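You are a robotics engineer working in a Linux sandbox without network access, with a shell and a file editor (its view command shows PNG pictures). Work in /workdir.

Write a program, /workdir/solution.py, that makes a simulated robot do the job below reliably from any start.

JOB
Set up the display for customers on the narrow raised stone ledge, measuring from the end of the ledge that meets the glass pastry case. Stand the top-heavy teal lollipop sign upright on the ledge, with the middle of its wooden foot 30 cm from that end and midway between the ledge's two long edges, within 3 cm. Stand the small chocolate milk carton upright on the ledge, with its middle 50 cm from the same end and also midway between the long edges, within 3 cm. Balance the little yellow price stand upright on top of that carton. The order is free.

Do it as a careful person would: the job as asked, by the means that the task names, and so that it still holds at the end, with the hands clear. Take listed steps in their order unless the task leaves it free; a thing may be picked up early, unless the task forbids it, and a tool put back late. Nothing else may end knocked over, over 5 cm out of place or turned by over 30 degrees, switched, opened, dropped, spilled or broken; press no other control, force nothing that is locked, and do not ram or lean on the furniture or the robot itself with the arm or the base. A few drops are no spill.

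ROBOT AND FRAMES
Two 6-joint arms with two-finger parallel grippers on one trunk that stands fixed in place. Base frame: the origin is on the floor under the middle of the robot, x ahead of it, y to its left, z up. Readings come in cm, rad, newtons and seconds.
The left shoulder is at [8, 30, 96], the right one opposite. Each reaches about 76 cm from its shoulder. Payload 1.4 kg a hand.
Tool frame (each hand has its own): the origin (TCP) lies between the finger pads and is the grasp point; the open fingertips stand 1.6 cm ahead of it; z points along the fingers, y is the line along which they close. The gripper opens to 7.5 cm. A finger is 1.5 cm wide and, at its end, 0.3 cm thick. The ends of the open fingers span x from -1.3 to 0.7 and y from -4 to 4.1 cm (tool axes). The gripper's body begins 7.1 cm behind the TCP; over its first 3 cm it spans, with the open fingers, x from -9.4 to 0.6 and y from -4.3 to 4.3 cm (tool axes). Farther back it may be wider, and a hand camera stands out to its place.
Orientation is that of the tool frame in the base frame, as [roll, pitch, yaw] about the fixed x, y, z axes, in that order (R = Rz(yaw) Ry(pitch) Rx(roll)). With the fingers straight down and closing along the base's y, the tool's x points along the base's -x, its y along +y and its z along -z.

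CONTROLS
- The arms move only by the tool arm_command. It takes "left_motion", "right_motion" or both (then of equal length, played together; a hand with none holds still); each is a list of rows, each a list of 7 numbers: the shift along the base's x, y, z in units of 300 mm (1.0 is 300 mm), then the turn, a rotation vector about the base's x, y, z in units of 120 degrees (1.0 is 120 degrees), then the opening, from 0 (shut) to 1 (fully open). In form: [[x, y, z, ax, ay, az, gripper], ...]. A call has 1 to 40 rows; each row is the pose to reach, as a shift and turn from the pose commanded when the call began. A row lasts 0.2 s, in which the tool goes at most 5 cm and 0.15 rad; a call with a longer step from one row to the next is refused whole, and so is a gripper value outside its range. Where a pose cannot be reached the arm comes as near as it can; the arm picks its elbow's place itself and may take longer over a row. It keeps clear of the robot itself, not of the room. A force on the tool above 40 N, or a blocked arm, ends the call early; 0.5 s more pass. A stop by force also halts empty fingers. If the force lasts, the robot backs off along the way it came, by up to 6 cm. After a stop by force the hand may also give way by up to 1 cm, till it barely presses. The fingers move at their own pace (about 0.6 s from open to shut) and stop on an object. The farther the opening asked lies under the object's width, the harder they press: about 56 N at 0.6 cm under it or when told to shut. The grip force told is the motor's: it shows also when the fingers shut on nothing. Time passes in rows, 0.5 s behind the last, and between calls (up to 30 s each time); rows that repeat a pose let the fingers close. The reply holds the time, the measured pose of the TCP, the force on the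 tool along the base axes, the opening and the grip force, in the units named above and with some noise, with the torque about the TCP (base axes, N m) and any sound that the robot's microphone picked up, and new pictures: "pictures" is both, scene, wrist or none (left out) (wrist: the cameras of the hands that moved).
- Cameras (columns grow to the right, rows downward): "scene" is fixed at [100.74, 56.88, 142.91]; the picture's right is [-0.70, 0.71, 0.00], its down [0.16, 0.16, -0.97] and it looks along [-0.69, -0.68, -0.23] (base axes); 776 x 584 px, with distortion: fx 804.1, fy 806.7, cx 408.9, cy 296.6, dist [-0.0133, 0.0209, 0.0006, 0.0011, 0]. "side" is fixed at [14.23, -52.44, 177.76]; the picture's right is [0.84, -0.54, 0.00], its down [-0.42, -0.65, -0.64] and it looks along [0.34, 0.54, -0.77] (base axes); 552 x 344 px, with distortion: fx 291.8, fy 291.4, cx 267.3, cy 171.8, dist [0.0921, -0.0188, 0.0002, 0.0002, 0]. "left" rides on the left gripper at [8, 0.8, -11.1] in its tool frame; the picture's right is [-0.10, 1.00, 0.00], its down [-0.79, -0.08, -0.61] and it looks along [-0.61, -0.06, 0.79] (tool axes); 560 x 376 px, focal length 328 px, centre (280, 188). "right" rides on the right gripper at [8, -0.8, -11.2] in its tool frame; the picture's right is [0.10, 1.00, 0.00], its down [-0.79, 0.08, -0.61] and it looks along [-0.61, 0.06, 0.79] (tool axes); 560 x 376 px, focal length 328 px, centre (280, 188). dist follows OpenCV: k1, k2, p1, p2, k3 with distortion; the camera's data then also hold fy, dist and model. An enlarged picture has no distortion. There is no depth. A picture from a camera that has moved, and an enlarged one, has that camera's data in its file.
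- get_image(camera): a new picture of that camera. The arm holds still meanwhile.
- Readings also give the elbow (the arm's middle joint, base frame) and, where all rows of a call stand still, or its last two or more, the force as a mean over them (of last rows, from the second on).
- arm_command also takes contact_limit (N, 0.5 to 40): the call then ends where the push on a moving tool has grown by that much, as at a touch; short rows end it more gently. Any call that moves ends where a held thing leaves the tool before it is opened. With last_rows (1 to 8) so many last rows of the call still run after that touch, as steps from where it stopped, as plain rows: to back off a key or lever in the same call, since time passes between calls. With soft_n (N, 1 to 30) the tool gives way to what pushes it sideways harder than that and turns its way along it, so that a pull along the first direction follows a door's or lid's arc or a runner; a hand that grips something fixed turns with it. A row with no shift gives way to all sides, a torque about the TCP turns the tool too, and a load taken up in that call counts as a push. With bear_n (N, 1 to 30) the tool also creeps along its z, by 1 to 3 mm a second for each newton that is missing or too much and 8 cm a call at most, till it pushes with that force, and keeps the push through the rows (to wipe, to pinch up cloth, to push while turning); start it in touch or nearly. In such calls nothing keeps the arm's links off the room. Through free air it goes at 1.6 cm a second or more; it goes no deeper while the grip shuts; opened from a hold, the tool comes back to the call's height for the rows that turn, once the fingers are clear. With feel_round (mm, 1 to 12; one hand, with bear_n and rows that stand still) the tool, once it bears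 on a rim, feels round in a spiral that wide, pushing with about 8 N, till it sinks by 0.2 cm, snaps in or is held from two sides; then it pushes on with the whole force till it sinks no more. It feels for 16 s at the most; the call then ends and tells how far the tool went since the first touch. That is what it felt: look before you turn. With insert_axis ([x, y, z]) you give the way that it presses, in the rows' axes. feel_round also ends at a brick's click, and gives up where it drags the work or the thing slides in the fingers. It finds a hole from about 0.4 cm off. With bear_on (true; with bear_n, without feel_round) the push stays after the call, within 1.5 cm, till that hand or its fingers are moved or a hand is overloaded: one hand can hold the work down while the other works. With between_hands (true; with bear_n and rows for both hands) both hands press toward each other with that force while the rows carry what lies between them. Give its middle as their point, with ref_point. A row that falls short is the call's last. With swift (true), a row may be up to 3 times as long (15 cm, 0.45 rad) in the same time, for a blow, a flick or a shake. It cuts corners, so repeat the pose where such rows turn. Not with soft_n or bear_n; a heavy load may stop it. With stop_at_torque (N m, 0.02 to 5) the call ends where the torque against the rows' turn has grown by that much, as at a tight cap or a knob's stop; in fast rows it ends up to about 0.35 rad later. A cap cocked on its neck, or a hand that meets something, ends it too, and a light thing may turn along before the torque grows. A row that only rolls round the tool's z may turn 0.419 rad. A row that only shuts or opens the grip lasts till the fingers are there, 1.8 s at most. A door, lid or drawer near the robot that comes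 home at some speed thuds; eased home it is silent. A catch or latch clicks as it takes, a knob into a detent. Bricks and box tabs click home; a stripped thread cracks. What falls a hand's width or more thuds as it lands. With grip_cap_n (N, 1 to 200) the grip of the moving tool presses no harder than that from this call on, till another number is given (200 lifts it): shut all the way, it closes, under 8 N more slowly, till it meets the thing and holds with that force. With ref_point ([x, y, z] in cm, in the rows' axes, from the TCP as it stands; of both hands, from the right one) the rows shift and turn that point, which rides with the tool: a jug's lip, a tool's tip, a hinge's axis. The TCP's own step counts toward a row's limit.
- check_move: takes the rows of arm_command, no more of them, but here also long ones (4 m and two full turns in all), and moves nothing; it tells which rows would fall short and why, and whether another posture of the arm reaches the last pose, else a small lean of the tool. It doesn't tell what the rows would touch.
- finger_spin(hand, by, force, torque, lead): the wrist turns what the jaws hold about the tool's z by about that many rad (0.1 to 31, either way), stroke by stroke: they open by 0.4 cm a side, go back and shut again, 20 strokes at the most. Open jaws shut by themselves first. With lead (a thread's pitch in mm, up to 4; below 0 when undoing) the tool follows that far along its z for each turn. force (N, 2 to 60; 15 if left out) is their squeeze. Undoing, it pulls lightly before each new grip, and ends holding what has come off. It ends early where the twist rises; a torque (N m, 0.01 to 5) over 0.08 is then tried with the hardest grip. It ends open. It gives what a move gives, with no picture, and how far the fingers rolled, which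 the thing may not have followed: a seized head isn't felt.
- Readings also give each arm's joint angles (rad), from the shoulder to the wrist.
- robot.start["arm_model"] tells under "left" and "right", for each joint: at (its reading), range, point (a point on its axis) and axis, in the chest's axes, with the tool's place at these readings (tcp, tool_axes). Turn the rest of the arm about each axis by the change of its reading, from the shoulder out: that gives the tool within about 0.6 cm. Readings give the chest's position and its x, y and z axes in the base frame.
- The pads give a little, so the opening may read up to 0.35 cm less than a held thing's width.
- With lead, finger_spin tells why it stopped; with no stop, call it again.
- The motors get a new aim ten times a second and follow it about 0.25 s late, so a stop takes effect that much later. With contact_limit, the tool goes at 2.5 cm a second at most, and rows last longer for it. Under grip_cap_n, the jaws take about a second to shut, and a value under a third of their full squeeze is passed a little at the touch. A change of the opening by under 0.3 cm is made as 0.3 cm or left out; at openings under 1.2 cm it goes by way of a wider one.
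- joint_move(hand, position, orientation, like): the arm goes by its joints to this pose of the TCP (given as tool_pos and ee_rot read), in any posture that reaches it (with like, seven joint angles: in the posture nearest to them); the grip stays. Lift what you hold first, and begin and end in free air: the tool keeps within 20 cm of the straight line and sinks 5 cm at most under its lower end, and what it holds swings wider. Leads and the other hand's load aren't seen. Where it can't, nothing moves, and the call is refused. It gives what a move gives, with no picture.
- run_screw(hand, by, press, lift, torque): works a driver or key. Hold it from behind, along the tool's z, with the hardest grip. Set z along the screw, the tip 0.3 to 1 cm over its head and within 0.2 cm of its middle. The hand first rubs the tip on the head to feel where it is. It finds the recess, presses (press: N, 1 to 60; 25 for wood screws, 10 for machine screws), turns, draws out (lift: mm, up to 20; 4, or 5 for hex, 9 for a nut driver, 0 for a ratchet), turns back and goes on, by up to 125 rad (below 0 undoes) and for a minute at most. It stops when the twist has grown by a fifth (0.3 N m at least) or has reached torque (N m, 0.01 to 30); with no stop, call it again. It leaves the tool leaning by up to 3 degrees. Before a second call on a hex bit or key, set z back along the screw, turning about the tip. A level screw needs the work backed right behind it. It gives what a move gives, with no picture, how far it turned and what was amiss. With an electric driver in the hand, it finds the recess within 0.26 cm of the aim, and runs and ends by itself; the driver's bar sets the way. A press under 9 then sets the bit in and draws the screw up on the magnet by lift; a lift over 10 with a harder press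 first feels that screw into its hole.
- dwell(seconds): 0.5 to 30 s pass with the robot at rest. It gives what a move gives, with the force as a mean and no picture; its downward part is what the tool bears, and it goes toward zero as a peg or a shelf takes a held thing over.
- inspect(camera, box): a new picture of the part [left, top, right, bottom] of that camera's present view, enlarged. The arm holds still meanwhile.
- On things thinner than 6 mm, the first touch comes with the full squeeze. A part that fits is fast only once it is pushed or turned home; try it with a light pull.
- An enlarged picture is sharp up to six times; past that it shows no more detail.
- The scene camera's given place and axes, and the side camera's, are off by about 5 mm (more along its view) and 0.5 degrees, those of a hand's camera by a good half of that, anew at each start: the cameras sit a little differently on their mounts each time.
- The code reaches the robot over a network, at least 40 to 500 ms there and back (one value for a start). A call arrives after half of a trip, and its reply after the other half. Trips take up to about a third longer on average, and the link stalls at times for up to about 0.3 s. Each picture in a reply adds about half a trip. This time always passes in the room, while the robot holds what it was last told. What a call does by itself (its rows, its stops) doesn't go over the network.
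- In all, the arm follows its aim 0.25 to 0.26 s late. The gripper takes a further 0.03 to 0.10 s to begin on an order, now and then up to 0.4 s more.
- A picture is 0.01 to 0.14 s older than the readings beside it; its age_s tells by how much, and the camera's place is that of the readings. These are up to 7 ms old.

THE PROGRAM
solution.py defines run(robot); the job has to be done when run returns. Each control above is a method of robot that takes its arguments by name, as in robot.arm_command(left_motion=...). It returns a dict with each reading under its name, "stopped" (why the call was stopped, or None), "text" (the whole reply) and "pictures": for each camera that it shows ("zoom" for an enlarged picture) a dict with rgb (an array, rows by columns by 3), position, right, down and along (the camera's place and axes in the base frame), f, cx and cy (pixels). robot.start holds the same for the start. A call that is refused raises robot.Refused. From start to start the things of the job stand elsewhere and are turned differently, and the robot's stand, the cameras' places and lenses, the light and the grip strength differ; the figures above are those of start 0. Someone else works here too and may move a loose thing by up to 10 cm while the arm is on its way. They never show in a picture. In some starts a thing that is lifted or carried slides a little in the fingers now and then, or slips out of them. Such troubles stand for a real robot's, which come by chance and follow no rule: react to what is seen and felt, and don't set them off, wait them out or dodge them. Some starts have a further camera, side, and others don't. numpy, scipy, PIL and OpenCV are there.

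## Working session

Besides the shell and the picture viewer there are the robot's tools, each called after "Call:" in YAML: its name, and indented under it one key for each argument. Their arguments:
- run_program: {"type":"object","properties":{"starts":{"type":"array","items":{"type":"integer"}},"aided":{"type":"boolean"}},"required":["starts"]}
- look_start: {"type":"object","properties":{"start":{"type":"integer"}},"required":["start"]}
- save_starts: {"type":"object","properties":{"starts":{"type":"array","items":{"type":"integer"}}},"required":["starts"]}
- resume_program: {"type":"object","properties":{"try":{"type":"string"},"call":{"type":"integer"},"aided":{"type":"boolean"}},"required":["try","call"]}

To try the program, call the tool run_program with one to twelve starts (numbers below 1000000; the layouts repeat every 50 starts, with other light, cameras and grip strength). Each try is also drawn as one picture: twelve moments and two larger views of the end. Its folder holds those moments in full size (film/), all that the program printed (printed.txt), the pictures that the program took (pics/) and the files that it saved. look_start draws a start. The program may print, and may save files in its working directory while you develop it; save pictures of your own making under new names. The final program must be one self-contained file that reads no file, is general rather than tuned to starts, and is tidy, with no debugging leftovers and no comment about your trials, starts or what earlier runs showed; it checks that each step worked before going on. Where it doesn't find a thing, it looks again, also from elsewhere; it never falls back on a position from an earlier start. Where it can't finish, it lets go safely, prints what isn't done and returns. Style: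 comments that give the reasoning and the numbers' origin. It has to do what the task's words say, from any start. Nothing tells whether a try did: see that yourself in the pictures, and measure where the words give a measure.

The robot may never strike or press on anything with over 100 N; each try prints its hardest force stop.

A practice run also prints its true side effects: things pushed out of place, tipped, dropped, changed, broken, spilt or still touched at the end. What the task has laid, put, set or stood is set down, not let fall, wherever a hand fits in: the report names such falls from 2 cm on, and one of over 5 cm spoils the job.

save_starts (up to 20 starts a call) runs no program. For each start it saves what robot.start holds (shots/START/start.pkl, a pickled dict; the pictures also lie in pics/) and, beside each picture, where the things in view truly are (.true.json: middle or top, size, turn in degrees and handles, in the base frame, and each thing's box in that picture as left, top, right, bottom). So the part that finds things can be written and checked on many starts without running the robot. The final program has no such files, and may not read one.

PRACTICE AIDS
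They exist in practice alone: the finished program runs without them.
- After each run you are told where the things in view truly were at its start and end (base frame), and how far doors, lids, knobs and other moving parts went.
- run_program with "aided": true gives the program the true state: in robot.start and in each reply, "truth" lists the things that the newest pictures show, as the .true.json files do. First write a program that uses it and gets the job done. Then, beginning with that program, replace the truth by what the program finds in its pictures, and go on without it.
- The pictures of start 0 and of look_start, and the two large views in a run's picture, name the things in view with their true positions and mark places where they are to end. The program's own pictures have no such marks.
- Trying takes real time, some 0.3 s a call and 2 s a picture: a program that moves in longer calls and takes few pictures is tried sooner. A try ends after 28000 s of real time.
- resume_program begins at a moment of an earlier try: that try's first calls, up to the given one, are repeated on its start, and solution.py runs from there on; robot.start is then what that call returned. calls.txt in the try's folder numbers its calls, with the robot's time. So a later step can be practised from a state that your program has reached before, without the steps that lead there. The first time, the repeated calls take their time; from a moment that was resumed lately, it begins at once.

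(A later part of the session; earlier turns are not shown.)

```bash
cd /workdir/dev; cat src/25_find.py
```

```text
# ----------------------------------------------------------------------------
# Finding the things: a coarse painted model of each is fitted to the pictures
# ----------------------------------------------------------------------------
def sides(box, colour):
    """The four walls and the top of a box as patches."""
    (x0, y0, z0), (x1, y1, z1) = box
    ring = np.array([(x0, y0, z0), (x1, y0, z0), (x1, y1, z0), (x0, y1, z0), (x0, y0, z0)])
    walls = [(colour, 1, a, b - a, (0, 0, z1 - z0)) for a, b in zip(ring, ring[1:])]
    return walls + [(colour, 1, (x0, y0, z1), (x1 - x0, 0, 0), (0, y1 - y0, 0))]


def both_ways(patches):
    """Patches and their twins half a turn round the upright."""
    twin = np.array([-1, -1, 1])
    return patches + [(colour, sign, twin * corner, twin * right, twin * up) for colour, sign, corner, right, up in patches]


def wall(colour, sign, x0, x1, z0, z1, y):
    return colour, sign, (x0, y, z0), (x1 - x0, 0, 0), (0, 0, z1 - z0)


def end_wall(colour, sign, y0, y1, z0, z1):
    return colour, sign, (3, y0, z0), (0, y1 - y0, 0), (0, 0, z1 - z0)


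# A patch is (colour, sign, corner, rightward side, upward side) as seen from outside, in the thing's
# frame. Sign 1: it has that colour. Sign 0: mostly so. Sign -1: it must not have it, which pins down the outline.
POST = wall("wood", 1, -0.5, 0.5, 2.9, 11.3, 0)
PATCHES = {
    "sign": sides(PARTS["sign"][0], "wood") + sides(PARTS["sign"][1], "wood") + [
        wall("teal", 1, -6.1, 6.1, 11.7, 24.5, -0.5), wall("teal", -1, -6.1, 6.1, 10.0, 11.2, -0.5),
        ("wood", 1, (-6.2, -0.5, 11.3), (0, 0.65, 0), (12.4, 0, 0)),        # the board's underside
        POST, wall("wood", -1, -1.7, -0.7, 4.5, 10.5, 0), wall("wood", -1, 0.7, 1.7, 4.5, 10.5, 0)],
    "carton": both_ways([
        wall("ochre", 1, -1.4, 3, 0, 8.5, -2),
        wall("green", 1, -3, -2.6, 0, 8.5, -2), wall("green", 0, -2.6, -1.8, 0, 8.5, -2),    # stripe with dots
        wall("green", 1, -1.8, -1.4, 0, 8.5, -2),
        end_wall("green", 1, -2, -1.6, 0, 8.5), end_wall("green", 1, 1.6, 2, 0, 8.5),        # frame of two labels
        end_wall("green", 1, -1.6, 1.6, 0, 0.7), end_wall("green", 1, -1.6, 1.6, 2.8, 3.5),
        end_wall("green", 1, -1.6, 1.6, 7.75, 8.5),
        end_wall("green", -1, -1.5, 1.5, 0.8, 2.7), end_wall("green", -1, -1.5, 1.5, 3.6, 7.65),
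        end_wall("green", -1, -2, 2, 8.6, 9.2), end_wall("green", -1, -2, 2, -0.7, -0.1)])
    + sides(PARTS["carton"][0], "ochre")[4:],
    "stand": both_ways([
        wall("card", 1, -3.3, 3.3, 0.1, 3.1, 0),
        wall("card", -1, -4.3, -3.5, 0.1, 3.1, 0), wall("card", -1, 3.5, 4.3, 0.1, 3.1, 0),
        wall("card", -1, -3.3, 3.3, 3.3, 4.1, 0), wall("card", -1, -3.3, 3.3, -0.9, -0.1, 0)]),
}
WORTH = {"teal": 0.3, "green": 2.0, "card": 1.0, "ochre": 1.0, "wood": 1.0}     # evens out the colours' areas


def dots(kind, pitch):
    """Scattered points on a kind's patches, per colour and sign: points, and normals scaled by area."""
    random, rows = np.random.default_rng(0), {}
    for colour, sign, corner, right, up in PATCHES[kind]:
        counts = [int(np.clip(round(np.linalg.norm(side) / pitch), 1, 6 / pitch)) for side in (right, up)]
        cells = np.array(list(product(*map(range, counts))))
        for point in corner + (cells + random.random(cells.shape)) / counts @ [right, up]:
            rows.setdefault((colour, sign), []).append([point, np.cross(right, up) / len(cells)])
    return {(colour, sign): np.float32(found).swapaxes(0, 1) for (colour, sign), found in rows.items() if sign}


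DOTS = {(kind, fine): dots(kind, 0.45 if fine else 1.0) for kind in PATCHES for fine in (False, True)}


def compare(view, depth, kind, places, axes, slack=1):
    """For each pose: the evidence for it (pixels, roughly), the share of its colours found, the share in sight.

    With `slack`, a colour counts as found, or as absent, if it is so within that many pixels.
    """
    evidence = found = seen = facing = 0
    eye = np.float32(apply(flip(axes), view.place - places))
    brush = np.ones((2 * round(slack * view.focal / 328) + 1,) * 2, np.uint8)
    for (colour, sign), (points, normals) in DOTS[kind, slack <= 1].items():
        rays = eye[:, None] - points
        area = np.maximum((rays * normals).sum(-1), 0) / (rays ** 2).sum(-1) ** 1.5 * 328 ** 2 * WORTH[colour]
        world = places[:, None] + points @ flip(axes)
        score = sample((cv2.dilate if sign > 0 else cv2.erode)(view.scores[colour], brush), view.project(world))
        shown = area * view.sees(depth, world)
        evidence = evidence + (shown * (2 * score - 1 if sign > 0 else -1.5 * score)).sum(1)
        found = found + sign * (shown * score).sum(1)
        if sign > 0:
            seen, facing = seen + shown.sum(1), facing + area.sum(1)
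    return evidence, found / (seen + 1), seen / (facing + 1)


def search(sights, kind, places, axes, modes):
    """The pose with the most evidence, climbed to from the best seeds by ever smaller random steps."""
    random = np.random.default_rng(1)

    def evidence(places, axes, slack):
        return sum(compare(view, depth, kind, places, axes, slack)[0] for view, depth in sights)

    value = evidence(places, axes, 5)
    for scale, climbers, slack in ((1, 60, 4), (0.8, 40, 3), (0.6, 30, 2), (0.5, 12, 1), (0.35, 8, 1), (0.25, 4, 1), (0.15, 4, 1)):
        best = np.argsort(-value)[:climbers]
        tries = scale * random.normal(size=(climbers, 40, len(modes))) @ modes
        tries[:, 0] = 0
        places, axes = places[best, None] + tries[..., :3], turn(tries[..., 3:]) @ axes[best, None]
        value = evidence(places.reshape(-1, 3), axes.reshape(-1, 3, 3), slack).reshape(climbers, -1)
        chosen = np.arange(climbers), value.argmax(1)
        places, axes, value = places[chosen], axes[chosen], value[chosen]
    return Thing(kind, places[value.argmax()], axes[value.argmax()])


def outline(view, thing):
    """Points where the model's colours end in the picture: colour, point, outward normal in the picture."""
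    eye = (view.place - thing.place) @ thing.axes
    canvas = np.zeros(view.depth.shape, np.uint8)
    colours, rows = [], [np.zeros((0, 3, 3))]
    for patch in PATCHES[thing.kind]:
        colour, sign, corner, right, up = patch
        if patch is POST:       # being round, it faces every way
            right = unit(np.cross(UP, eye))
            corner = corner[2] * UP - right / 2
        if sign >= 0 and colour != "teal" and np.cross(right, up) @ (eye - corner) > 0:     # teal has a double rim
            ring = thing.place + (corner + np.array([[0, 0], [1, 0], [1, 1], [0, 1]]) @ [right, up]) @ thing.axes.T
            cv2.fillConvexPoly(canvas, np.int32(view.project(ring) * 16), list(COLOURS).index(colour) + 1, shift=4)
            for start, side, inward in zip(ring, np.roll(ring, -1, 0) - ring, np.roll(ring, 1, 0) - ring):
                count = int(min(np.linalg.norm(side) / 0.35 + 1, 20))
                points = start + np.outer((np.arange(count) + 0.5) / count, side)
                rows.append(np.stack([points, points + 0.01 * side, points + 0.01 * inward], 1))
                colours += [colour] * len(points)
    rows, colours = np.concatenate(rows), np.array(colours)
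    pixels, along, inward = np.moveaxis(view.project(rows), 1, 0)
    normals = unit((along - pixels)[:, ::-1] * [1, -1] + 1e-12)
    normals *= -np.sign(((inward - pixels) * normals).sum(1))[:, None]
    keep = np.zeros(len(rows), bool)
    for colour in set(colours):
        painted = sample(np.float32(canvas == list(COLOURS).index(colour) + 1), pixels + [[[-2.5]], [[2.5]]] * normals)
        keep |= (colours == colour) & (painted[0] > 0.9) & (painted[1] < 0.1)
    return colours[keep], rows[keep, 0], normals[keep]


def find_rims(view, depth, thing, reach):
    """Where the picture shows the model's rims: model points, outward picture normals and offsets along them (px)."""
    colours, points, normals = outline(view, thing)
    pixels = view.project(points)
    offsets = np.arange(-reach - 2, reach + 2.1, 0.5)
    lines = pixels[:, None] + offsets[:, None] * normals[:, None]
    score = np.zeros(lines.shape[:2])
    for colour in set(colours):
        score[colours == colour] = sample(view.scores[colour], lines[colours == colour])
    # A rim is the sharpest step at which the patch's colour ends.
    light = sample(view.light, lines)
    step = np.linalg.norm(light[:, 5:-3] - light[:, 3:-5], axis=-1)
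    drop = score[:, :-8] - score[:, 8:]
    level = np.linalg.norm(light[:, :-8] + light[:, 8:], axis=-1) + 0.01
    merit = np.sqrt(step / level) * ramp(drop, 0.1, 0.6) * np.exp(-0.5 * (offsets[4:-4] / reach) ** 2)
    near = step ** 4 * (np.abs(np.arange(step.shape[1]) - merit.argmax(1)[:, None]) <= 3)
    offset = near @ offsets[4:-4] / (near.sum(1) + 1e-20)
    clear = sample(depth, pixels[:, None] + (offset[:, None, None] + [[-3], [3]]) * normals[:, None]).min(1)
    keep = (merit.max(1, initial=0) > 0.1) & (clear > view.local(points)[:, 2])
    return points[keep], normals[keep], offset[keep]


def refine(view, depth, thing, expected, modes):
    """Fit a thing's rims to the picture's: the thing, and for each rim point found whether it agrees.

    `modes` are the ways (shift, turn) in which it may differ from `expected`.
    """
    weight = np.linalg.inv(modes.T @ modes)
    for reach in np.array([0.5, 0.35, 0.25, 0.15, 0.12]) * view.focal / view.local(thing.place)[2]:
        points, normals, offsets = find_rims(view, depth, thing, max(2, round(reach)))
        motions = [np.tile(axis, (len(points), 1)) for axis in np.eye(3)] + [np.cross(axis, points - thing.place) for axis in np.eye(3)]
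        pixels = view.project(points)
        jac = np.stack([((view.project(points + 1e-3 * motion) - pixels) * normals).sum(1) / 1e-3 for motion in motions], 1)
        now, change = np.r_[thing.place - expected.place, turn_vector(thing.axes @ expected.axes.T)], np.zeros(6)
        for _ in range(5):
            # Neighbouring points err alike, so each counts as a quarter of a measurement.
            width = max(0.7, reach / 3)
            trust = 0.25 / (1 + ((offsets - jac @ change) / width) ** 2) ** 2 / width ** 2
            normal = (jac.T * trust) @ jac + weight
            change = np.linalg.solve(normal, (jac.T * trust) @ offsets - weight @ now)
        thing = Thing(thing.kind, thing.place + change[:3], turn(change[3:]) @ thing.axes)
    return thing, np.abs(offsets - jac @ change) < width


def is_there(view, depth, thing, agreeing):
    """Whether a fit is a true one. These show 55 % or more of their colours and of their rims; chance ones far less."""
    evidence, found, seen = np.ravel(compare(view, depth, thing.kind, thing.place[None], thing.axes[None]))
    return evidence > 0 and found > 0.5 and seen > 0.1 and len(agreeing) >= 10 and agreeing.mean() > 0.4


def seeds_for(scene, kind, centre, spread, count):
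    """Random upright poses on the ledge round `centre`, and for the stand also on the carton."""
    random = np.random.default_rng(3)
    places = np.r_[centre[:2], scene.ledge.top] + random.uniform(-1, 1, (count, 3)) * spread
    if kind == "stand" and "carton" in scene.things:
        places[:400] = scene.goal("stand") + random.uniform(-1, 1, (400, 3)) * [2.5, 2.5, 0.7]
    return places, spin(random.uniform(-1, 1, count) * (0.7 if kind == "sign" else np.pi / 2) - np.pi / 2)


def standing(scene, thing):
    """The thing set upright on what is under it."""
    height = scene.ledge.top + CARTON_HEIGHT * (thing.place[2] > scene.ledge.top + CARTON_HEIGHT / 2)
    return Thing(thing.kind, np.r_[thing.place[:2], height], spin(thing.yaw))


SLIDE = np.diag([1, 1, 0.35, 0, 0, 0.2])                # steps in the search for an upright thing
UPRIGHT = np.diag([3, 3, 1, 0.007, 0.007, 0.3])         # and its freedom in the fit


def locate(view, scene, kind, reach=12.0):
    """The thing as a close view shows it, within `reach` cm of where it was; None if it is not seen."""
    before, depth = scene.things[kind], view.sight(scene.ledge, scene.others(kind))
    places, axes = seeds_for(scene, kind, before.place, [min(reach, 8), reach, 1.0], int(800 + 200 * reach))
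    nearby = np.random.default_rng(4).normal(size=(400, 6)) @ SLIDE
    places[-400:], axes[-400:] = before.place + nearby[:, :3], turn(nearby[:, 3:]) @ before.axes
    rough = search([(view, depth)], kind, places, axes, SLIDE)
    thing, agreeing = refine(view, depth, rough, standing(scene, rough), UPRIGHT)
    return Thing(kind, thing.place, spin(thing.yaw)) if is_there(view, depth, thing, agreeing) else None


def locate_anywhere(views, scene, kind):
    """The thing's rough pose from several far views of the whole ledge; None if it is not seen."""
    sights = [(view, view.sight(scene.ledge, scene.others(kind))) for view in views]
    thing = search(sights, kind, *seeds_for(scene, kind, scene.ledge.spot(60), [6, 52, 0.7], 6000), SLIDE)
    evidence, found, _ = max(tuple(np.ravel(compare(*sight, kind, thing.place[None], thing.axes[None]))) for sight in sights)
    return standing(scene, thing) if evidence > 30 and found > 0.5 else None


def fit_held(view, ledge, expected, grip):
    """How a held thing sits in the fingers, whose pose is `grip`; None if it is not seen there."""
    place, axes = grip
    # It can slide down between the pads and swing about the closing line, but hardly move otherwise.
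    closing, ahead = axes[:, 1], unit(axes[:, 2] * [1, 1, 0])
    shifts = np.array([-2.0 * UP, 0.8 * ahead, 0.3 * closing])
    turns = np.array([0.12 * closing, 0.03 * ahead, 0.07 * UP])
    modes = np.r_[np.c_[shifts, 0 * shifts], np.c_[np.cross(turns, expected.place - place), turns]]
    seeds = np.array(list(product(np.arange(-0.5, 2.5, 0.25), (-1, 0, 1), (-1, 0, 1), np.arange(-3, 3.1, 0.6)))) @ modes[:4]
    places, tilts = expected.place + seeds[:, :3], turn(seeds[:, 3:]) @ expected.axes
    depth = view.sight(ledge, [])
    if expected.kind == "carton":       # its near face is in front of the fingers
        depth[:] = FAR
    evidence, found, _ = compare(view, depth, expected.kind, places, tilts, 2)
    # So near the lens, area misleads; the rims decide among the likeliest poses.
    fits = [refine(view, depth, Thing(expected.kind, places[i], tilts[i]), expected, modes)
            for i in np.argsort(-evidence * found ** 4)[:16:2]]
    thing, agreeing = max(fits, key=lambda fit: fit[1].sum())
    return thing if is_there(view, depth, thing, agreeing) else None


def orange_share(views, points):
    """For each row of `points`, how much of it looks orange; NaN where too little of it is in sight."""
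    seen = [view.sees(view.depth, points) for view in views]
    orange = sum((sample(view.scores["orange"], view.project(points)) * shown).sum(1) for view, shown in zip(views, seen))
    count = np.sum(seen, axis=(0, 2))
    return np.where(count >= 10, orange / np.maximum(count, 1), np.nan)


def step_in(places, shares):
    """Where `shares` rises from nothing to nearly all, or None. `places` lie 1 mm apart."""
    before, after = (np.convolve(shares, np.ones(12) / 12, "same")[part] for part in (slice(0, -14), slice(14, None)))
    rise = np.nan_to_num(after - before)
    best = rise.argmax()
    if rise[best] < 0.55:
        return None
    slope = np.maximum(np.nan_to_num(np.diff(shares)), 0)[max(0, best - 1):best + 15] ** 2
    return np.average(places[max(0, best - 1):][:len(slope)], weights=slope)


def find_near_edge(views, top, low, high):
    """The x, between `low` and `high`, at which the ledge's lower front edge cuts off the orange counter."""
    across = np.arange(high, low, -0.1)
    along = np.mean([view.place[1] for view in views]) + np.arange(-45, 45, 0.5)
    points = np.stack(np.broadcast_arrays(across[:, None], along, top - LEDGE_THICK), -1)
    shares = orange_share(views, points)
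    return step_in(across, shares / max(np.nanmax(shares, initial=0), 0.3))


def find_end(views, near, top):
    """The y of the ledge's end, from where the orange counter begins beside the pastry case."""
    along = np.arange(-90, -20, 0.1)
    points = np.stack(np.broadcast_arrays(near + FRONT_SETBACK, along[:, None], top - np.arange(8.5, 16, 0.25)), -1)
    shares = orange_share(views, points)
    # Pastries are orange too, but only the counter stays so for the next 8 cm.
    lasting = np.array([np.mean(np.nan_to_num(shares[i:i + 80])) for i in range(len(shares))])
    start = step_in(along, shares * (lasting > 0.6))
    return None if start is None else start - END_OVERHANG


def find_ledge(views):
    """The ledge as the views show it, or None. The orange counter under it makes the clearest edges."""
    edges = [edge for edge in (find_near_edge([view], LEDGE_HEIGHT, 32, 60) for view in views) if edge]
    end = find_end(views, np.median(edges), LEDGE_HEIGHT) if len(edges) >= 2 else None
    return None if end is None else Ledge(np.median(edges), end, LEDGE_HEIGHT)
```

```bash
cd /workdir/dev; cat src/30_plan.py src/40_hand.py
```

```text
# ----------------------------------------------------------------------------
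# Planning. The ledge is above the shoulders and the camera hangs under the
# hand, so everything is taken from the side, with the fingers dipping a little.
# ----------------------------------------------------------------------------
class Style:
    """How one kind of thing is taken, and how it is looked at.

    `sides` lists the headings relative to the thing's long side (degrees), each with the width
    to be gripped, the opening to come with and an extra cost. The hand comes from, and leaves
    to, `back` cm behind and `rise` cm above the grip. `middle` is the height that looks aim at.
    """

    def __init__(self, sides, slants, dips, heights, back, rise, force, middle):
        self.sides, self.slants, self.dips, self.heights = sides, np.radians(slants), np.radians(dips), heights
        self.back, self.rise, self.force, self.middle = back, rise, force, middle


STYLES = {
    # By the post, under the board; hard, since the heavy board would swing in a light grip.
    "sign": Style(sides=[(90, 1.0, 4.5, 0)], slants=[-10, 0, 10], dips=[8, 11, 14, 17, 20], heights=[5.5, 6.2, 7.0],
                  back=7.0, rise=0.0, force=45, middle=6.0),
    # Above its centre of weight, so that it hangs upright; lightly, as it would be crushed.
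    "carton": Style(sides=[(0, 4.0, 7.5, 0), (180, 4.0, 7.5, 0), (90, 6.0, 7.5, 1.5), (-90, 6.0, 7.5, 1.5)],
                    slants=[-8, 0, 8], dips=[10, 17, 24, 31, 38], heights=[5.2, 6.2],
                    back=6.5, rise=3.0, force=10, middle=4.2),
    # By the card's faces, above its foot; edge to edge it would buckle.
    "stand": Style(sides=[(0, 0.2, 5.0, 0), (180, 0.2, 5.0, 0)], slants=[-30, -20, -10, 0, 10, 20, 30],
                   dips=[14, 20, 26, 32, 37, 42], heights=[2.5], back=4.0, rise=4.0, force=8, middle=1.6),
}
MARGIN = 0.7            # gap to keep between the arm and anything else: twice the error of a close look
LIFTS = (2.5, 3.5, 5.2, 7.0, 10.5)      # from just clear of the stone to over the stand and over the carton
PUT_HEADINGS = np.radians(np.arange(-70, 71, 10.0))
EASY = 3.5              # a transfer that costs no more than this needs no detour
IN_PLACE = 1.7          # of the 3 cm allowed, the rest is left for the error in measuring the ledge


class Scene:
    """The ledge and the things on it, as last seen."""

    def __init__(self, ledge, things):
        self.ledge, self.things = ledge, things

    def others(self, kind):
        return [thing for name, thing in self.things.items() if name != kind]

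    def with_thing(self, thing):
        return Scene(self.ledge, {**self.things, thing.kind: thing})

    def goal(self, kind):
        if kind == "stand":
            return self.things["carton"].place + CARTON_HEIGHT * UP
        return self.ledge.spot(GOAL_FROM_END[kind])

    def stacked(self):
        return "stand" in self.things and self.things["stand"].place[2] > self.ledge.top + CARTON_HEIGHT / 2

    def open_steps(self):
        steps = [kind for kind in GOAL_FROM_END if kind not in self.things
                 or np.linalg.norm((self.things[kind].place - self.goal(kind))[:2]) > IN_PLACE]
        return steps + ["stand"] * ("carton" in steps or not self.stacked())


def between(first, second, step=2.0, angle=0.08):
    """Poses along the straight way between two poses, both ends included."""
    vector = turn_vector(second[1] @ first[1].T)
    count = int(max(np.linalg.norm(second[0] - first[0]) / step, np.linalg.norm(vector) / angle)) + 2
    share = np.linspace(0, 1, count)[:, None]
    return first[0] + share * (second[0] - first[0]), turn(share * vector) @ first[1]


def through(poses, **steps):
    legs = [between(a, b, **steps) for a, b in zip(poses, poses[1:])]
    return tuple(np.concatenate([legs[0][part][:1]] + [leg[part][1:] for leg in legs]) for part in (0, 1))


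def backed_off(pose, back, rise):
    place, axes = pose
    return place - back * unit(axes[..., :, 2] * [1, 1, 0]) + rise * UP, axes


def heading_of(pose):
    return np.arctan2(pose[1][1, 2], pose[1][0, 2])


def thing_points(thing):
    """Points 2 cm apart at most that fill a thing."""
    grids = [(centre, axes, np.meshgrid(*[np.linspace(-h, h, int(h) + 2) for h in half])) for centre, axes, half in thing.boxes()]
    return np.vstack([centre + np.stack(grid, -1).reshape(-1, 3) @ axes.T for centre, axes, grid in grids])


def crowds(thing, others, gap=1.5):
    """Whether a thing would stand too near others. The stand and the carton under it don't count."""
    beside = [other for other in others if abs(other.place[2] - thing.place[2]) < CARTON_HEIGHT / 2]
    return clearance(thing_points(thing), 0.0, all_boxes(beside)) < gap


def rate_grips(arm, style, opening, grips, boxes):
    """Cost of coming to each grip pose and leaving it with open fingers; infinite where that fails."""
    (places, axes), start = grips, backed_off(grips, style.back, style.rise)[0]
    way = np.stack([places + share * (start - places) for share in np.linspace(0, 1, 5)] + [places + LIFTS[0] * UP], 1)
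    joints, reached = arm.inverse(way, np.broadcast_to(axes[:, None], way.shape + (3,)))
    gap = clearance(*arm.spheres(joints[:, :5], hand_spheres(opening)), boxes + [arm.other]).min(1)
    cost = 3 * np.maximum(0, 1.6 - gap) + 15 * np.maximum(0, MARGIN - gap) + 4 * np.maximum(0, 0.25 - arm.slack(joints).min(1))
    return np.where(reached.all(1) & (gap > MARGIN / 3), cost, np.inf)


class Transfer:
    """One pick and put: the hand, the grip's width and opening, and the tool's poses at both ends."""

    def __init__(self, cost, hand, width, opening, held, pick, put):
        self.cost, self.hand, self.width, self.opening = cost, hand, width, opening
        self.kind, self.held, self.pick, self.put = held.kind, held, pick, put
        self.result, self.way = held.carried(pick, put), None

    def find_way(self, arm, scene):
        """Look for the lowest clear way with the load: what slips from low down comes to least harm."""
        hand, load = hand_spheres(self.width), (thing_points(self.held) - self.pick[0]) @ self.pick[1]
        fixed, loose = scene.ledge.boxes() + [arm.other], all_boxes(scene.others(self.kind))
        for lift, pull in product(LIFTS, (0.0, 3.0)):
            height = max(self.pick[0][2], self.put[0][2]) + lift
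            aloft = [(np.array([place[0] - pull, place[1], height]), axes) for place, axes in (self.pick, self.put)]
            joints, reached = arm.inverse(*through([self.pick] + aloft + [self.put]), reserve=0.6)
            gap = clearance(*arm.spheres(joints, hand), fixed + loose)
            places, axes = through(aloft)
            if (reached.all() and gap.min() > min(MARGIN, gap[0], gap[-1]) - 0.05
                    and clearance(places[:, None] + load @ flip(axes), 0.0, loose).min() > 1.8):
                self.way = aloft
                return True
        return False


def plan_transfer(arms, scene, kind, goal, put_headings=PUT_HEADINGS):
    """The best way to take a thing to the place `goal` with one hand, or None."""
    thing, style = scene.things[kind], STYLES[kind]
    if kind == "carton" and scene.stacked():
        return None
    boxes = scene.ledge.boxes() + all_boxes(scene.others(kind))
    slants, dips, heights = (grid.ravel() for grid in np.meshgrid(style.slants, style.dips, style.heights))
    # The fingers pass close under the sign's board, which is measured along with the post and so needs less margin.
    board, board_at_goal = ([(centre, axes, half - 0.4) for centre, axes, half in Thing(kind, place, thing.axes).boxes()[3:]]
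                            for place in (thing.place, goal))
    options, ends = [], {}
    for (name, arm), (side, width, opening, side_cost) in product(arms.items(), style.sides):
        headings = wrap(thing.yaw + np.radians(side) + slants)
        if np.abs(headings).min() > np.pi / 2:
            continue
        picks = thing.place + np.outer(heights, UP), tool_axes(headings, dips)
        costs = rate_grips(arm, style, opening, picks, boxes + board) + side_cost + np.abs(dips - style.dips[-2]) / 2
        costs += (slants / (0.3 if kind == "stand" else 0.15)) ** 2
        for i in np.flatnonzero(np.isfinite(costs)):
            turned = headings[i:i + 1] if kind == "sign" else put_headings      # the sign keeps facing the customers
            key = name, dips[i], heights[i], turned[0]
            if key not in ends:
                puts = np.tile(goal + heights[i] * UP, (len(turned), 1)), tool_axes(turned, np.full(len(turned), dips[i]))
                ends[key] = puts, rate_grips(arm, style, opening, puts, boxes + board_at_goal)
            puts, end_costs = ends[key]
            totals = costs[i] + end_costs + 0.3 * np.abs(wrap(turned - headings[i]))
            # Closing fingers swing the carton and the stand square to their pads; the round post stays as it is.
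            held = thing if kind == "sign" else Thing(kind, thing.place, spin(thing.yaw + slants[i]))
            options += [Transfer(totals[j], name, width, opening, held, (picks[0][i], picks[1][i]), (puts[0][j], puts[1][j]))
                        for j in np.argsort(totals)[:3] if np.isfinite(totals[j])]
    options = [plan for plan in sorted(options, key=lambda plan: plan.cost)[:60] if not crowds(plan.result, scene.others(kind))]
    return next((plan for plan in options[:20] if plan.find_way(arms[plan.hand], scene)), None)


def next_transfer(arms, scene):
    """The next move: the first open step, or a move aside that makes the open steps go better."""
    todo = scene.open_steps()
    steps = todo[:1] if todo[0] == "sign" else todo     # the sign ends far from the other two

    def outlook(state):
        """How hard the steps are from that state, and the first one's plan."""
        total, plans = 0.0, []
        for kind in steps:
            plan = plan_transfer(arms, state, kind, state.goal(kind))
            if plan is None:
                return total + (40 if plans else 80), (plans + [None])[0]
            total, plans, state = total + max(0, plan.cost - EASY), plans + [plan], state.with_thing(plan.result)
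        return total, plans[0]

    best_cost, best = outlook(scene)
    detour = 1.5        # what one more transfer is reckoned to cost
    for kind in ("stand", "carton") if "carton" in todo else ("stand",):
        here = np.r_[scene.things[kind].place[:2], scene.ledge.top]
        spots = [scene.ledge.spot(GOAL_FROM_END["carton"] + along) + [across, 0, 0]
                 for along in (12, 17, 24, 32, 41, -9) for across in (0, -2.5)]
        spots = sorted(spots + [here] * (not scene.stacked()), key=lambda spot: np.linalg.norm(spot - here))
        for spot, heading in product(spots, np.radians([-30, 30, 0] if kind == "stand" else [0])):
            if best_cost <= 2 * detour:
                return best
            aside = plan_transfer(arms, scene, kind, spot, heading + np.radians([-10.0, 0, 10]))
            cost = np.inf if aside is None else detour + max(0, aside.cost - EASY)
            if cost < best_cost - 0.5:
                after = outlook(scene.with_thing(aside.result))[0]
                if cost + after < best_cost:
                    best_cost, best = cost + after, aside
                    if after < 1 and cost < 3 * detour:
                        return best
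    return best


def upright_pose(arm, scene, plan, goal):
    """The tool's pose that puts the load, as it now sits in the fingers, on its spot and as upright as the arm can.

    `goal` is the thing as it is to stand, with the tool's pose that was planned for that.
    """
    thing, planned = goal
    arrival = plan.held.carried(plan.pick, planned)
    twists = turn(np.outer([1, 0.7, 0.4, 0], np.cross(arrival.axes[:, 2], UP)))
    places, axes = thing.place + apply(twists, planned[0] - arrival.place), twists @ planned[1]
    joints, reached = arm.inverse(places, axes, reserve=0.5)
    gap = clearance(*arm.spheres(joints, hand_spheres(plan.opening)), scene.ledge.boxes() + all_boxes(scene.others(plan.kind)))
    best = np.argmax(np.r_[(reached & (gap > MARGIN))[:-1], True])
    return places[best], axes[best]


def free_route(arm, start, end, opening, boxes):
    """Poses of the clearest way between two poses: straight if possible, else drawn back from the ledge."""
    hand, routes = hand_spheres(opening), []
    pulls = ((0, 6), (6, 0), (6, 6), (12, 6), (6, 12), (12, 12), (18, 18))
    detours = [[(place + [-by, 0, rise], axes) for (place, axes), by in zip((start, end), pull)] for rise in (0, 4) for pull in pulls]
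    for vias in [[]] + detours:
        joints, reached = arm.inverse(*through([start] + vias + [end]), reserve=0.0)
        gap = clearance(*arm.spheres(joints, hand), boxes + [arm.other])
        routes.append((gap.min() - min(2.0, gap[0], gap[-1]) - 0.5 * (~reached).sum(), vias + [end]))
        if routes[-1][0] > -0.15:
            break
    return max(routes, key=lambda route: route[0])[1]


def view_pose(hand, scene, kind, heading, tried=()):
    """Cost and pose of the best close view of a thing: near `heading`, and away from the poses `tried`."""
    thing, ledge, arm = scene.things[kind], scene.ledge, hand.arm
    target = thing.place + STYLES[kind].middle * UP
    # The fingers dip further than the line of sight, so that the thing shows under or between their tips.
    grid = np.meshgrid(np.radians(np.arange(-80, 81, 10.0)), [23, 27, 31], np.radians([10, 15, 20, 25]), np.radians([22, 28, 34]))
    headings, distances, slopes, further = (values.ravel() for values in grid)
    sight = tool_axes(headings, slopes)[:, :, 2] * distances[:, None]
    axes = tool_axes(headings, slopes + further)
    places = target - sight - apply(axes, hand.lens * [1, 0, 1])
    joints, reached = arm.inverse(places, axes)
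    gap = clearance(*arm.spheres(joints, hand_spheres(FULL_OPENING)), ledge.boxes() + all_boxes(scene.things.values()) + [arm.other])
    cost = 2 * np.abs(wrap(headings - heading)) + (distances - 23) / 5 + 6 * np.abs(slopes - 0.31) + 3 * np.abs(further - 0.49)
    # Nothing should reach into the cone of sight.
    share = np.linspace(0.1, 0.6, 8)
    cost += 2 * np.maximum(0, -clearance(target - share[:, None] * sight[:, None], 3.5 * (1 - share), all_boxes(scene.others(kind))))
    # Some 12 cm of the ledge's lower front edge should be in the picture, which spans 0.85 by 0.57 focal lengths each way.
    edge = [ledge.near, target[1], ledge.top - LEDGE_THICK] + np.outer(np.arange(-24, 25, 4), [0, 1, 0])
    edge = (edge - (target - sight)[:, None]) @ axes @ hand.lens_axes
    cost += 3 * ((np.abs(edge[..., :2]) < edge[..., 2:] * [0.75, 0.47]).all(-1).sum(1) < 3)
    if kind == "stand":     # edge-on the card has no area, and face-on its turn hardly shows
        facing = np.abs(np.sin(headings - thing.yaw))
        cost += 8 * (facing < 0.5) + 1.5 * (facing > 0.93)
    for place, _ in tried:
        cost += 10 * (np.linalg.norm(places - place, axis=1) < 5)
    cost[~reached | (gap < 2.5)] = np.inf
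    best = cost.argmin()
    return cost[best], (places[best], axes[best])


# ----------------------------------------------------------------------------
# A hand: its readings corrected by what its camera sees, and its moves
# ----------------------------------------------------------------------------
class Upset(Exception):
    """A step did not go as planned; the scene has to be looked at anew."""


class Stuck(Exception):
    """The job cannot be finished."""


class Hand:
    # The readings are off by some degrees, nearly all of it in the wrist's three joints.
    FIRST_DOUBT = np.diag(np.radians([0.45, 0.4, 0.4, 2.2, 1.7, 2.8]) ** 2)
    DRIFT = np.diag(np.radians([0.03, 0.03, 0.03, 0.15, 0.15, 0.15]) ** 2)     # from picture to picture
    SAG = np.diag(np.radians([0, 0.4, 0.4, 1.5, 0.5, 0.5]) ** 2)               # more under a load
    SCATTER = np.eye(3) * np.radians(0.35) ** 2     # what offsets of the joints leave unexplained

    def __init__(self, robot, name):
        self.robot, self.name, start = robot, name, robot.start
        self.arm = Arm(start["arm_model"][name], np.array(start["chest position"]))
        self.doubt, self.whites = self.FIRST_DOUBT, []
        self.opening, self.offset = FULL_OPENING, np.zeros(3)
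        self.read(start)
        self.aim = self.read_place, self.read_axes
        picture = start["pictures"][name]
        self.lens, self.lens_axes = self.axes.T @ (picture["position"] - self.place), self.axes.T @ camera_axes(picture)

    def read(self, reply):
        self.reply, self.width = reply, reply[self.name + "_width"]
        self.joints = np.array(reply[self.name + "_joint angles"], float)[Arm.JOINTS]
        self.read_place = np.array(reply[self.name + "_tool_pos"], float)
        self.read_axes = Rotation.from_euler("xyz", reply[self.name + "_ee_rot"]).as_matrix()
        shift, twist = self.arm.error(self.joints)
        self.place, self.axes = self.read_place + shift + self.offset, twist @ self.read_axes

    @property
    def pose(self):
        return self.place, self.axes

    @property
    def lead(self):
        """How far the command has run ahead of the tool since `aim` was last set to the reading."""
        return self.aim[0] - self.read_place

    def view_of(self, picture, axes):
        """A view from the camera of the hand, were the hand turned to `axes`."""
        view = View(picture, self.place + axes @ self.lens, axes @ self.read_axes.T @ camera_axes(picture))
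        for piece in hand_outline(self.width):
            view.cover(view.depth, self.place + piece @ axes.T)
        return view

    def look(self, things=()):
        """Take a picture, and learn from the room's edges in it how the hand is truly turned."""
        picture = self.robot.get_image(camera=self.name)["pictures"][self.name]
        view = self.view_of(picture, self.axes)
        for centre, axes, half in all_boxes(things):        # their edges are not square to the room
            view.cover(view.depth, corners((centre, axes, half + 0.5)))
        # One step of a Kalman filter on the joints' offsets.
        jac, doubt = self.arm.jacobian(self.joints)[2][3:], self.doubt + self.DRIFT
        spread = jac @ doubt @ jac.T + self.SCATTER
        correction, left = level_by_edges(view, spread)
        gain = doubt @ jac.T @ np.linalg.inv(spread)
        self.arm.bias = self.arm.bias + gain @ correction
        self.doubt = doubt - gain @ (spread - left) @ gain.T
        self.seen_axes = turn(correction) @ self.axes
        self.read(self.reply)
        view = self.view_of(picture, self.seen_axes)
        if len(self.whites) < 2:        # the first pictures are full of granite
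            self.whites.append(view.white())
        view.classify(np.mean(self.whites, axis=0))
        return view

    def enlarge(self, view, target, half_width):
        """A sharper view of the surroundings of `target` in the view just taken."""
        size = np.array(view.depth.shape[::-1])
        half = size * np.clip(view.focal * half_width / view.local(target)[2] / size[0], 1 / 12, 1 / 2)
        middle = np.clip(view.project(target), half, size - half)
        reply = self.robot.inspect(camera=self.name, box=[int(edge) for edge in np.r_[middle - half, middle + half]])
        view = self.view_of(reply["pictures"]["zoom"], self.seen_axes)
        view.classify(np.mean(self.whites, axis=0))
        return view

    def play(self, places, axes, openings, **options):
        """Send poses as read, each relative to the present one, so that the command stays as far ahead as it is."""
        since = self.read_place, self.read_axes
        for first in range(0, len(places), 40):
            part = slice(first, first + 40)
            rows = np.c_[(places[part] - since[0]) / 30, turn_vector(axes[part] @ since[1].T) / np.radians(120),
                         np.clip(openings[part] / FULL_OPENING, 0, 1)]
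            self.read(self.robot.arm_command(**{self.name + "_motion": rows.tolist()}, **options))
            if self.reply["stopped"]:
                self.aim = self.read_place, self.read_axes
                raise Upset(f"the {self.name} arm {self.reply['stopped']}")
            self.aim = self.aim[0] + places[part][-1] - since[0], axes[part][-1] @ since[1].T @ self.aim[1]
            since = places[part][-1], axes[part][-1]

    def go(self, poses, step=3.0):
        """Move through true poses, by `step` cm a row at most and turning slower in proportion."""
        way = [(self.read_place, self.read_axes)]
        for place, axes in poses:
            shift, twist = self.arm.error(self.arm.inverse(place, axes, reserve=0.0)[0])
            way.append((place - shift - self.offset, twist.T @ axes))
        places, axes = through(way, step=step, angle=0.02 + 0.03 * step)
        self.play(places[1:], axes[1:], np.full(len(places) - 1, self.opening))

    def settle(self, pose, within):
        """Make up for what the soft joints fall short of a pose, but do not push on against anything."""
        lead = self.lead
        for attempt in range(4):
            miss = pose[0] - self.place
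            if np.linalg.norm(miss) < within or np.linalg.norm(self.lead - lead) > 1.2:
                break
            self.go([(self.place + miss / max(1.0, np.linalg.norm(miss) / 1.2), self.axes if attempt else pose[1])], 0.6)

    def shift(self, vector, step):
        self.go([(self.place + vector, self.axes)], step)

    def jaws(self, opening, rows=4, **options):
        openings = np.r_[np.linspace(self.width, opening, rows + 1)[1:], opening]
        self.opening = opening
        self.play(np.tile(self.read_place, (rows + 1, 1)), np.tile(self.read_axes, (rows + 1, 1, 1)), openings, **options)

    def lower_until_touch(self, height):
        """Feel down with the load, which should touch with the tool at `height`; False if nothing is there.

        Friction drowns the force readings, but the tool stops following its command once the load stands.
        """
        heights = [self.place[2]]
        while heights[-1] > height - 1.3 and len(heights) < 25:
            self.shift(-0.35 * UP, 0.18)
            heights.append(self.place[2])
            # The joints' friction alone may hold two steps back, so an early touch has to last for three.
            steps = 2 if heights[-1] < height + 0.8 and len(heights) > 3 else 3
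            if len(heights) > steps and heights[-1 - steps] - heights[-1] < 0.1 * steps:
                self.shift(0.35 * (steps - 1) * UP, 0.3)        # take most of the pressure off again
                return True
        return False

    def release(self, opening):
        """Open in stages, so that a thing which stands a little askew settles against the pads."""
        # First take back what the command leads by beyond the friction, or the freed hand would jump there.
        twist = turn_vector(self.aim[1] @ self.read_axes.T)
        shift, twist = np.clip(self.lead, -0.8, 0.8) - self.lead, np.clip(twist, -0.04, 0.04) - twist
        if shift.any() or twist.any():
            self.go([(self.place + shift, turn(twist) @ self.axes)], 0.6)
        width = self.width
        for wider, rows in ((0.35, 2), (1.0, 4)):
            self.jaws(min(width + wider, FULL_OPENING), rows)
        self.jaws(max(opening, self.opening))
```

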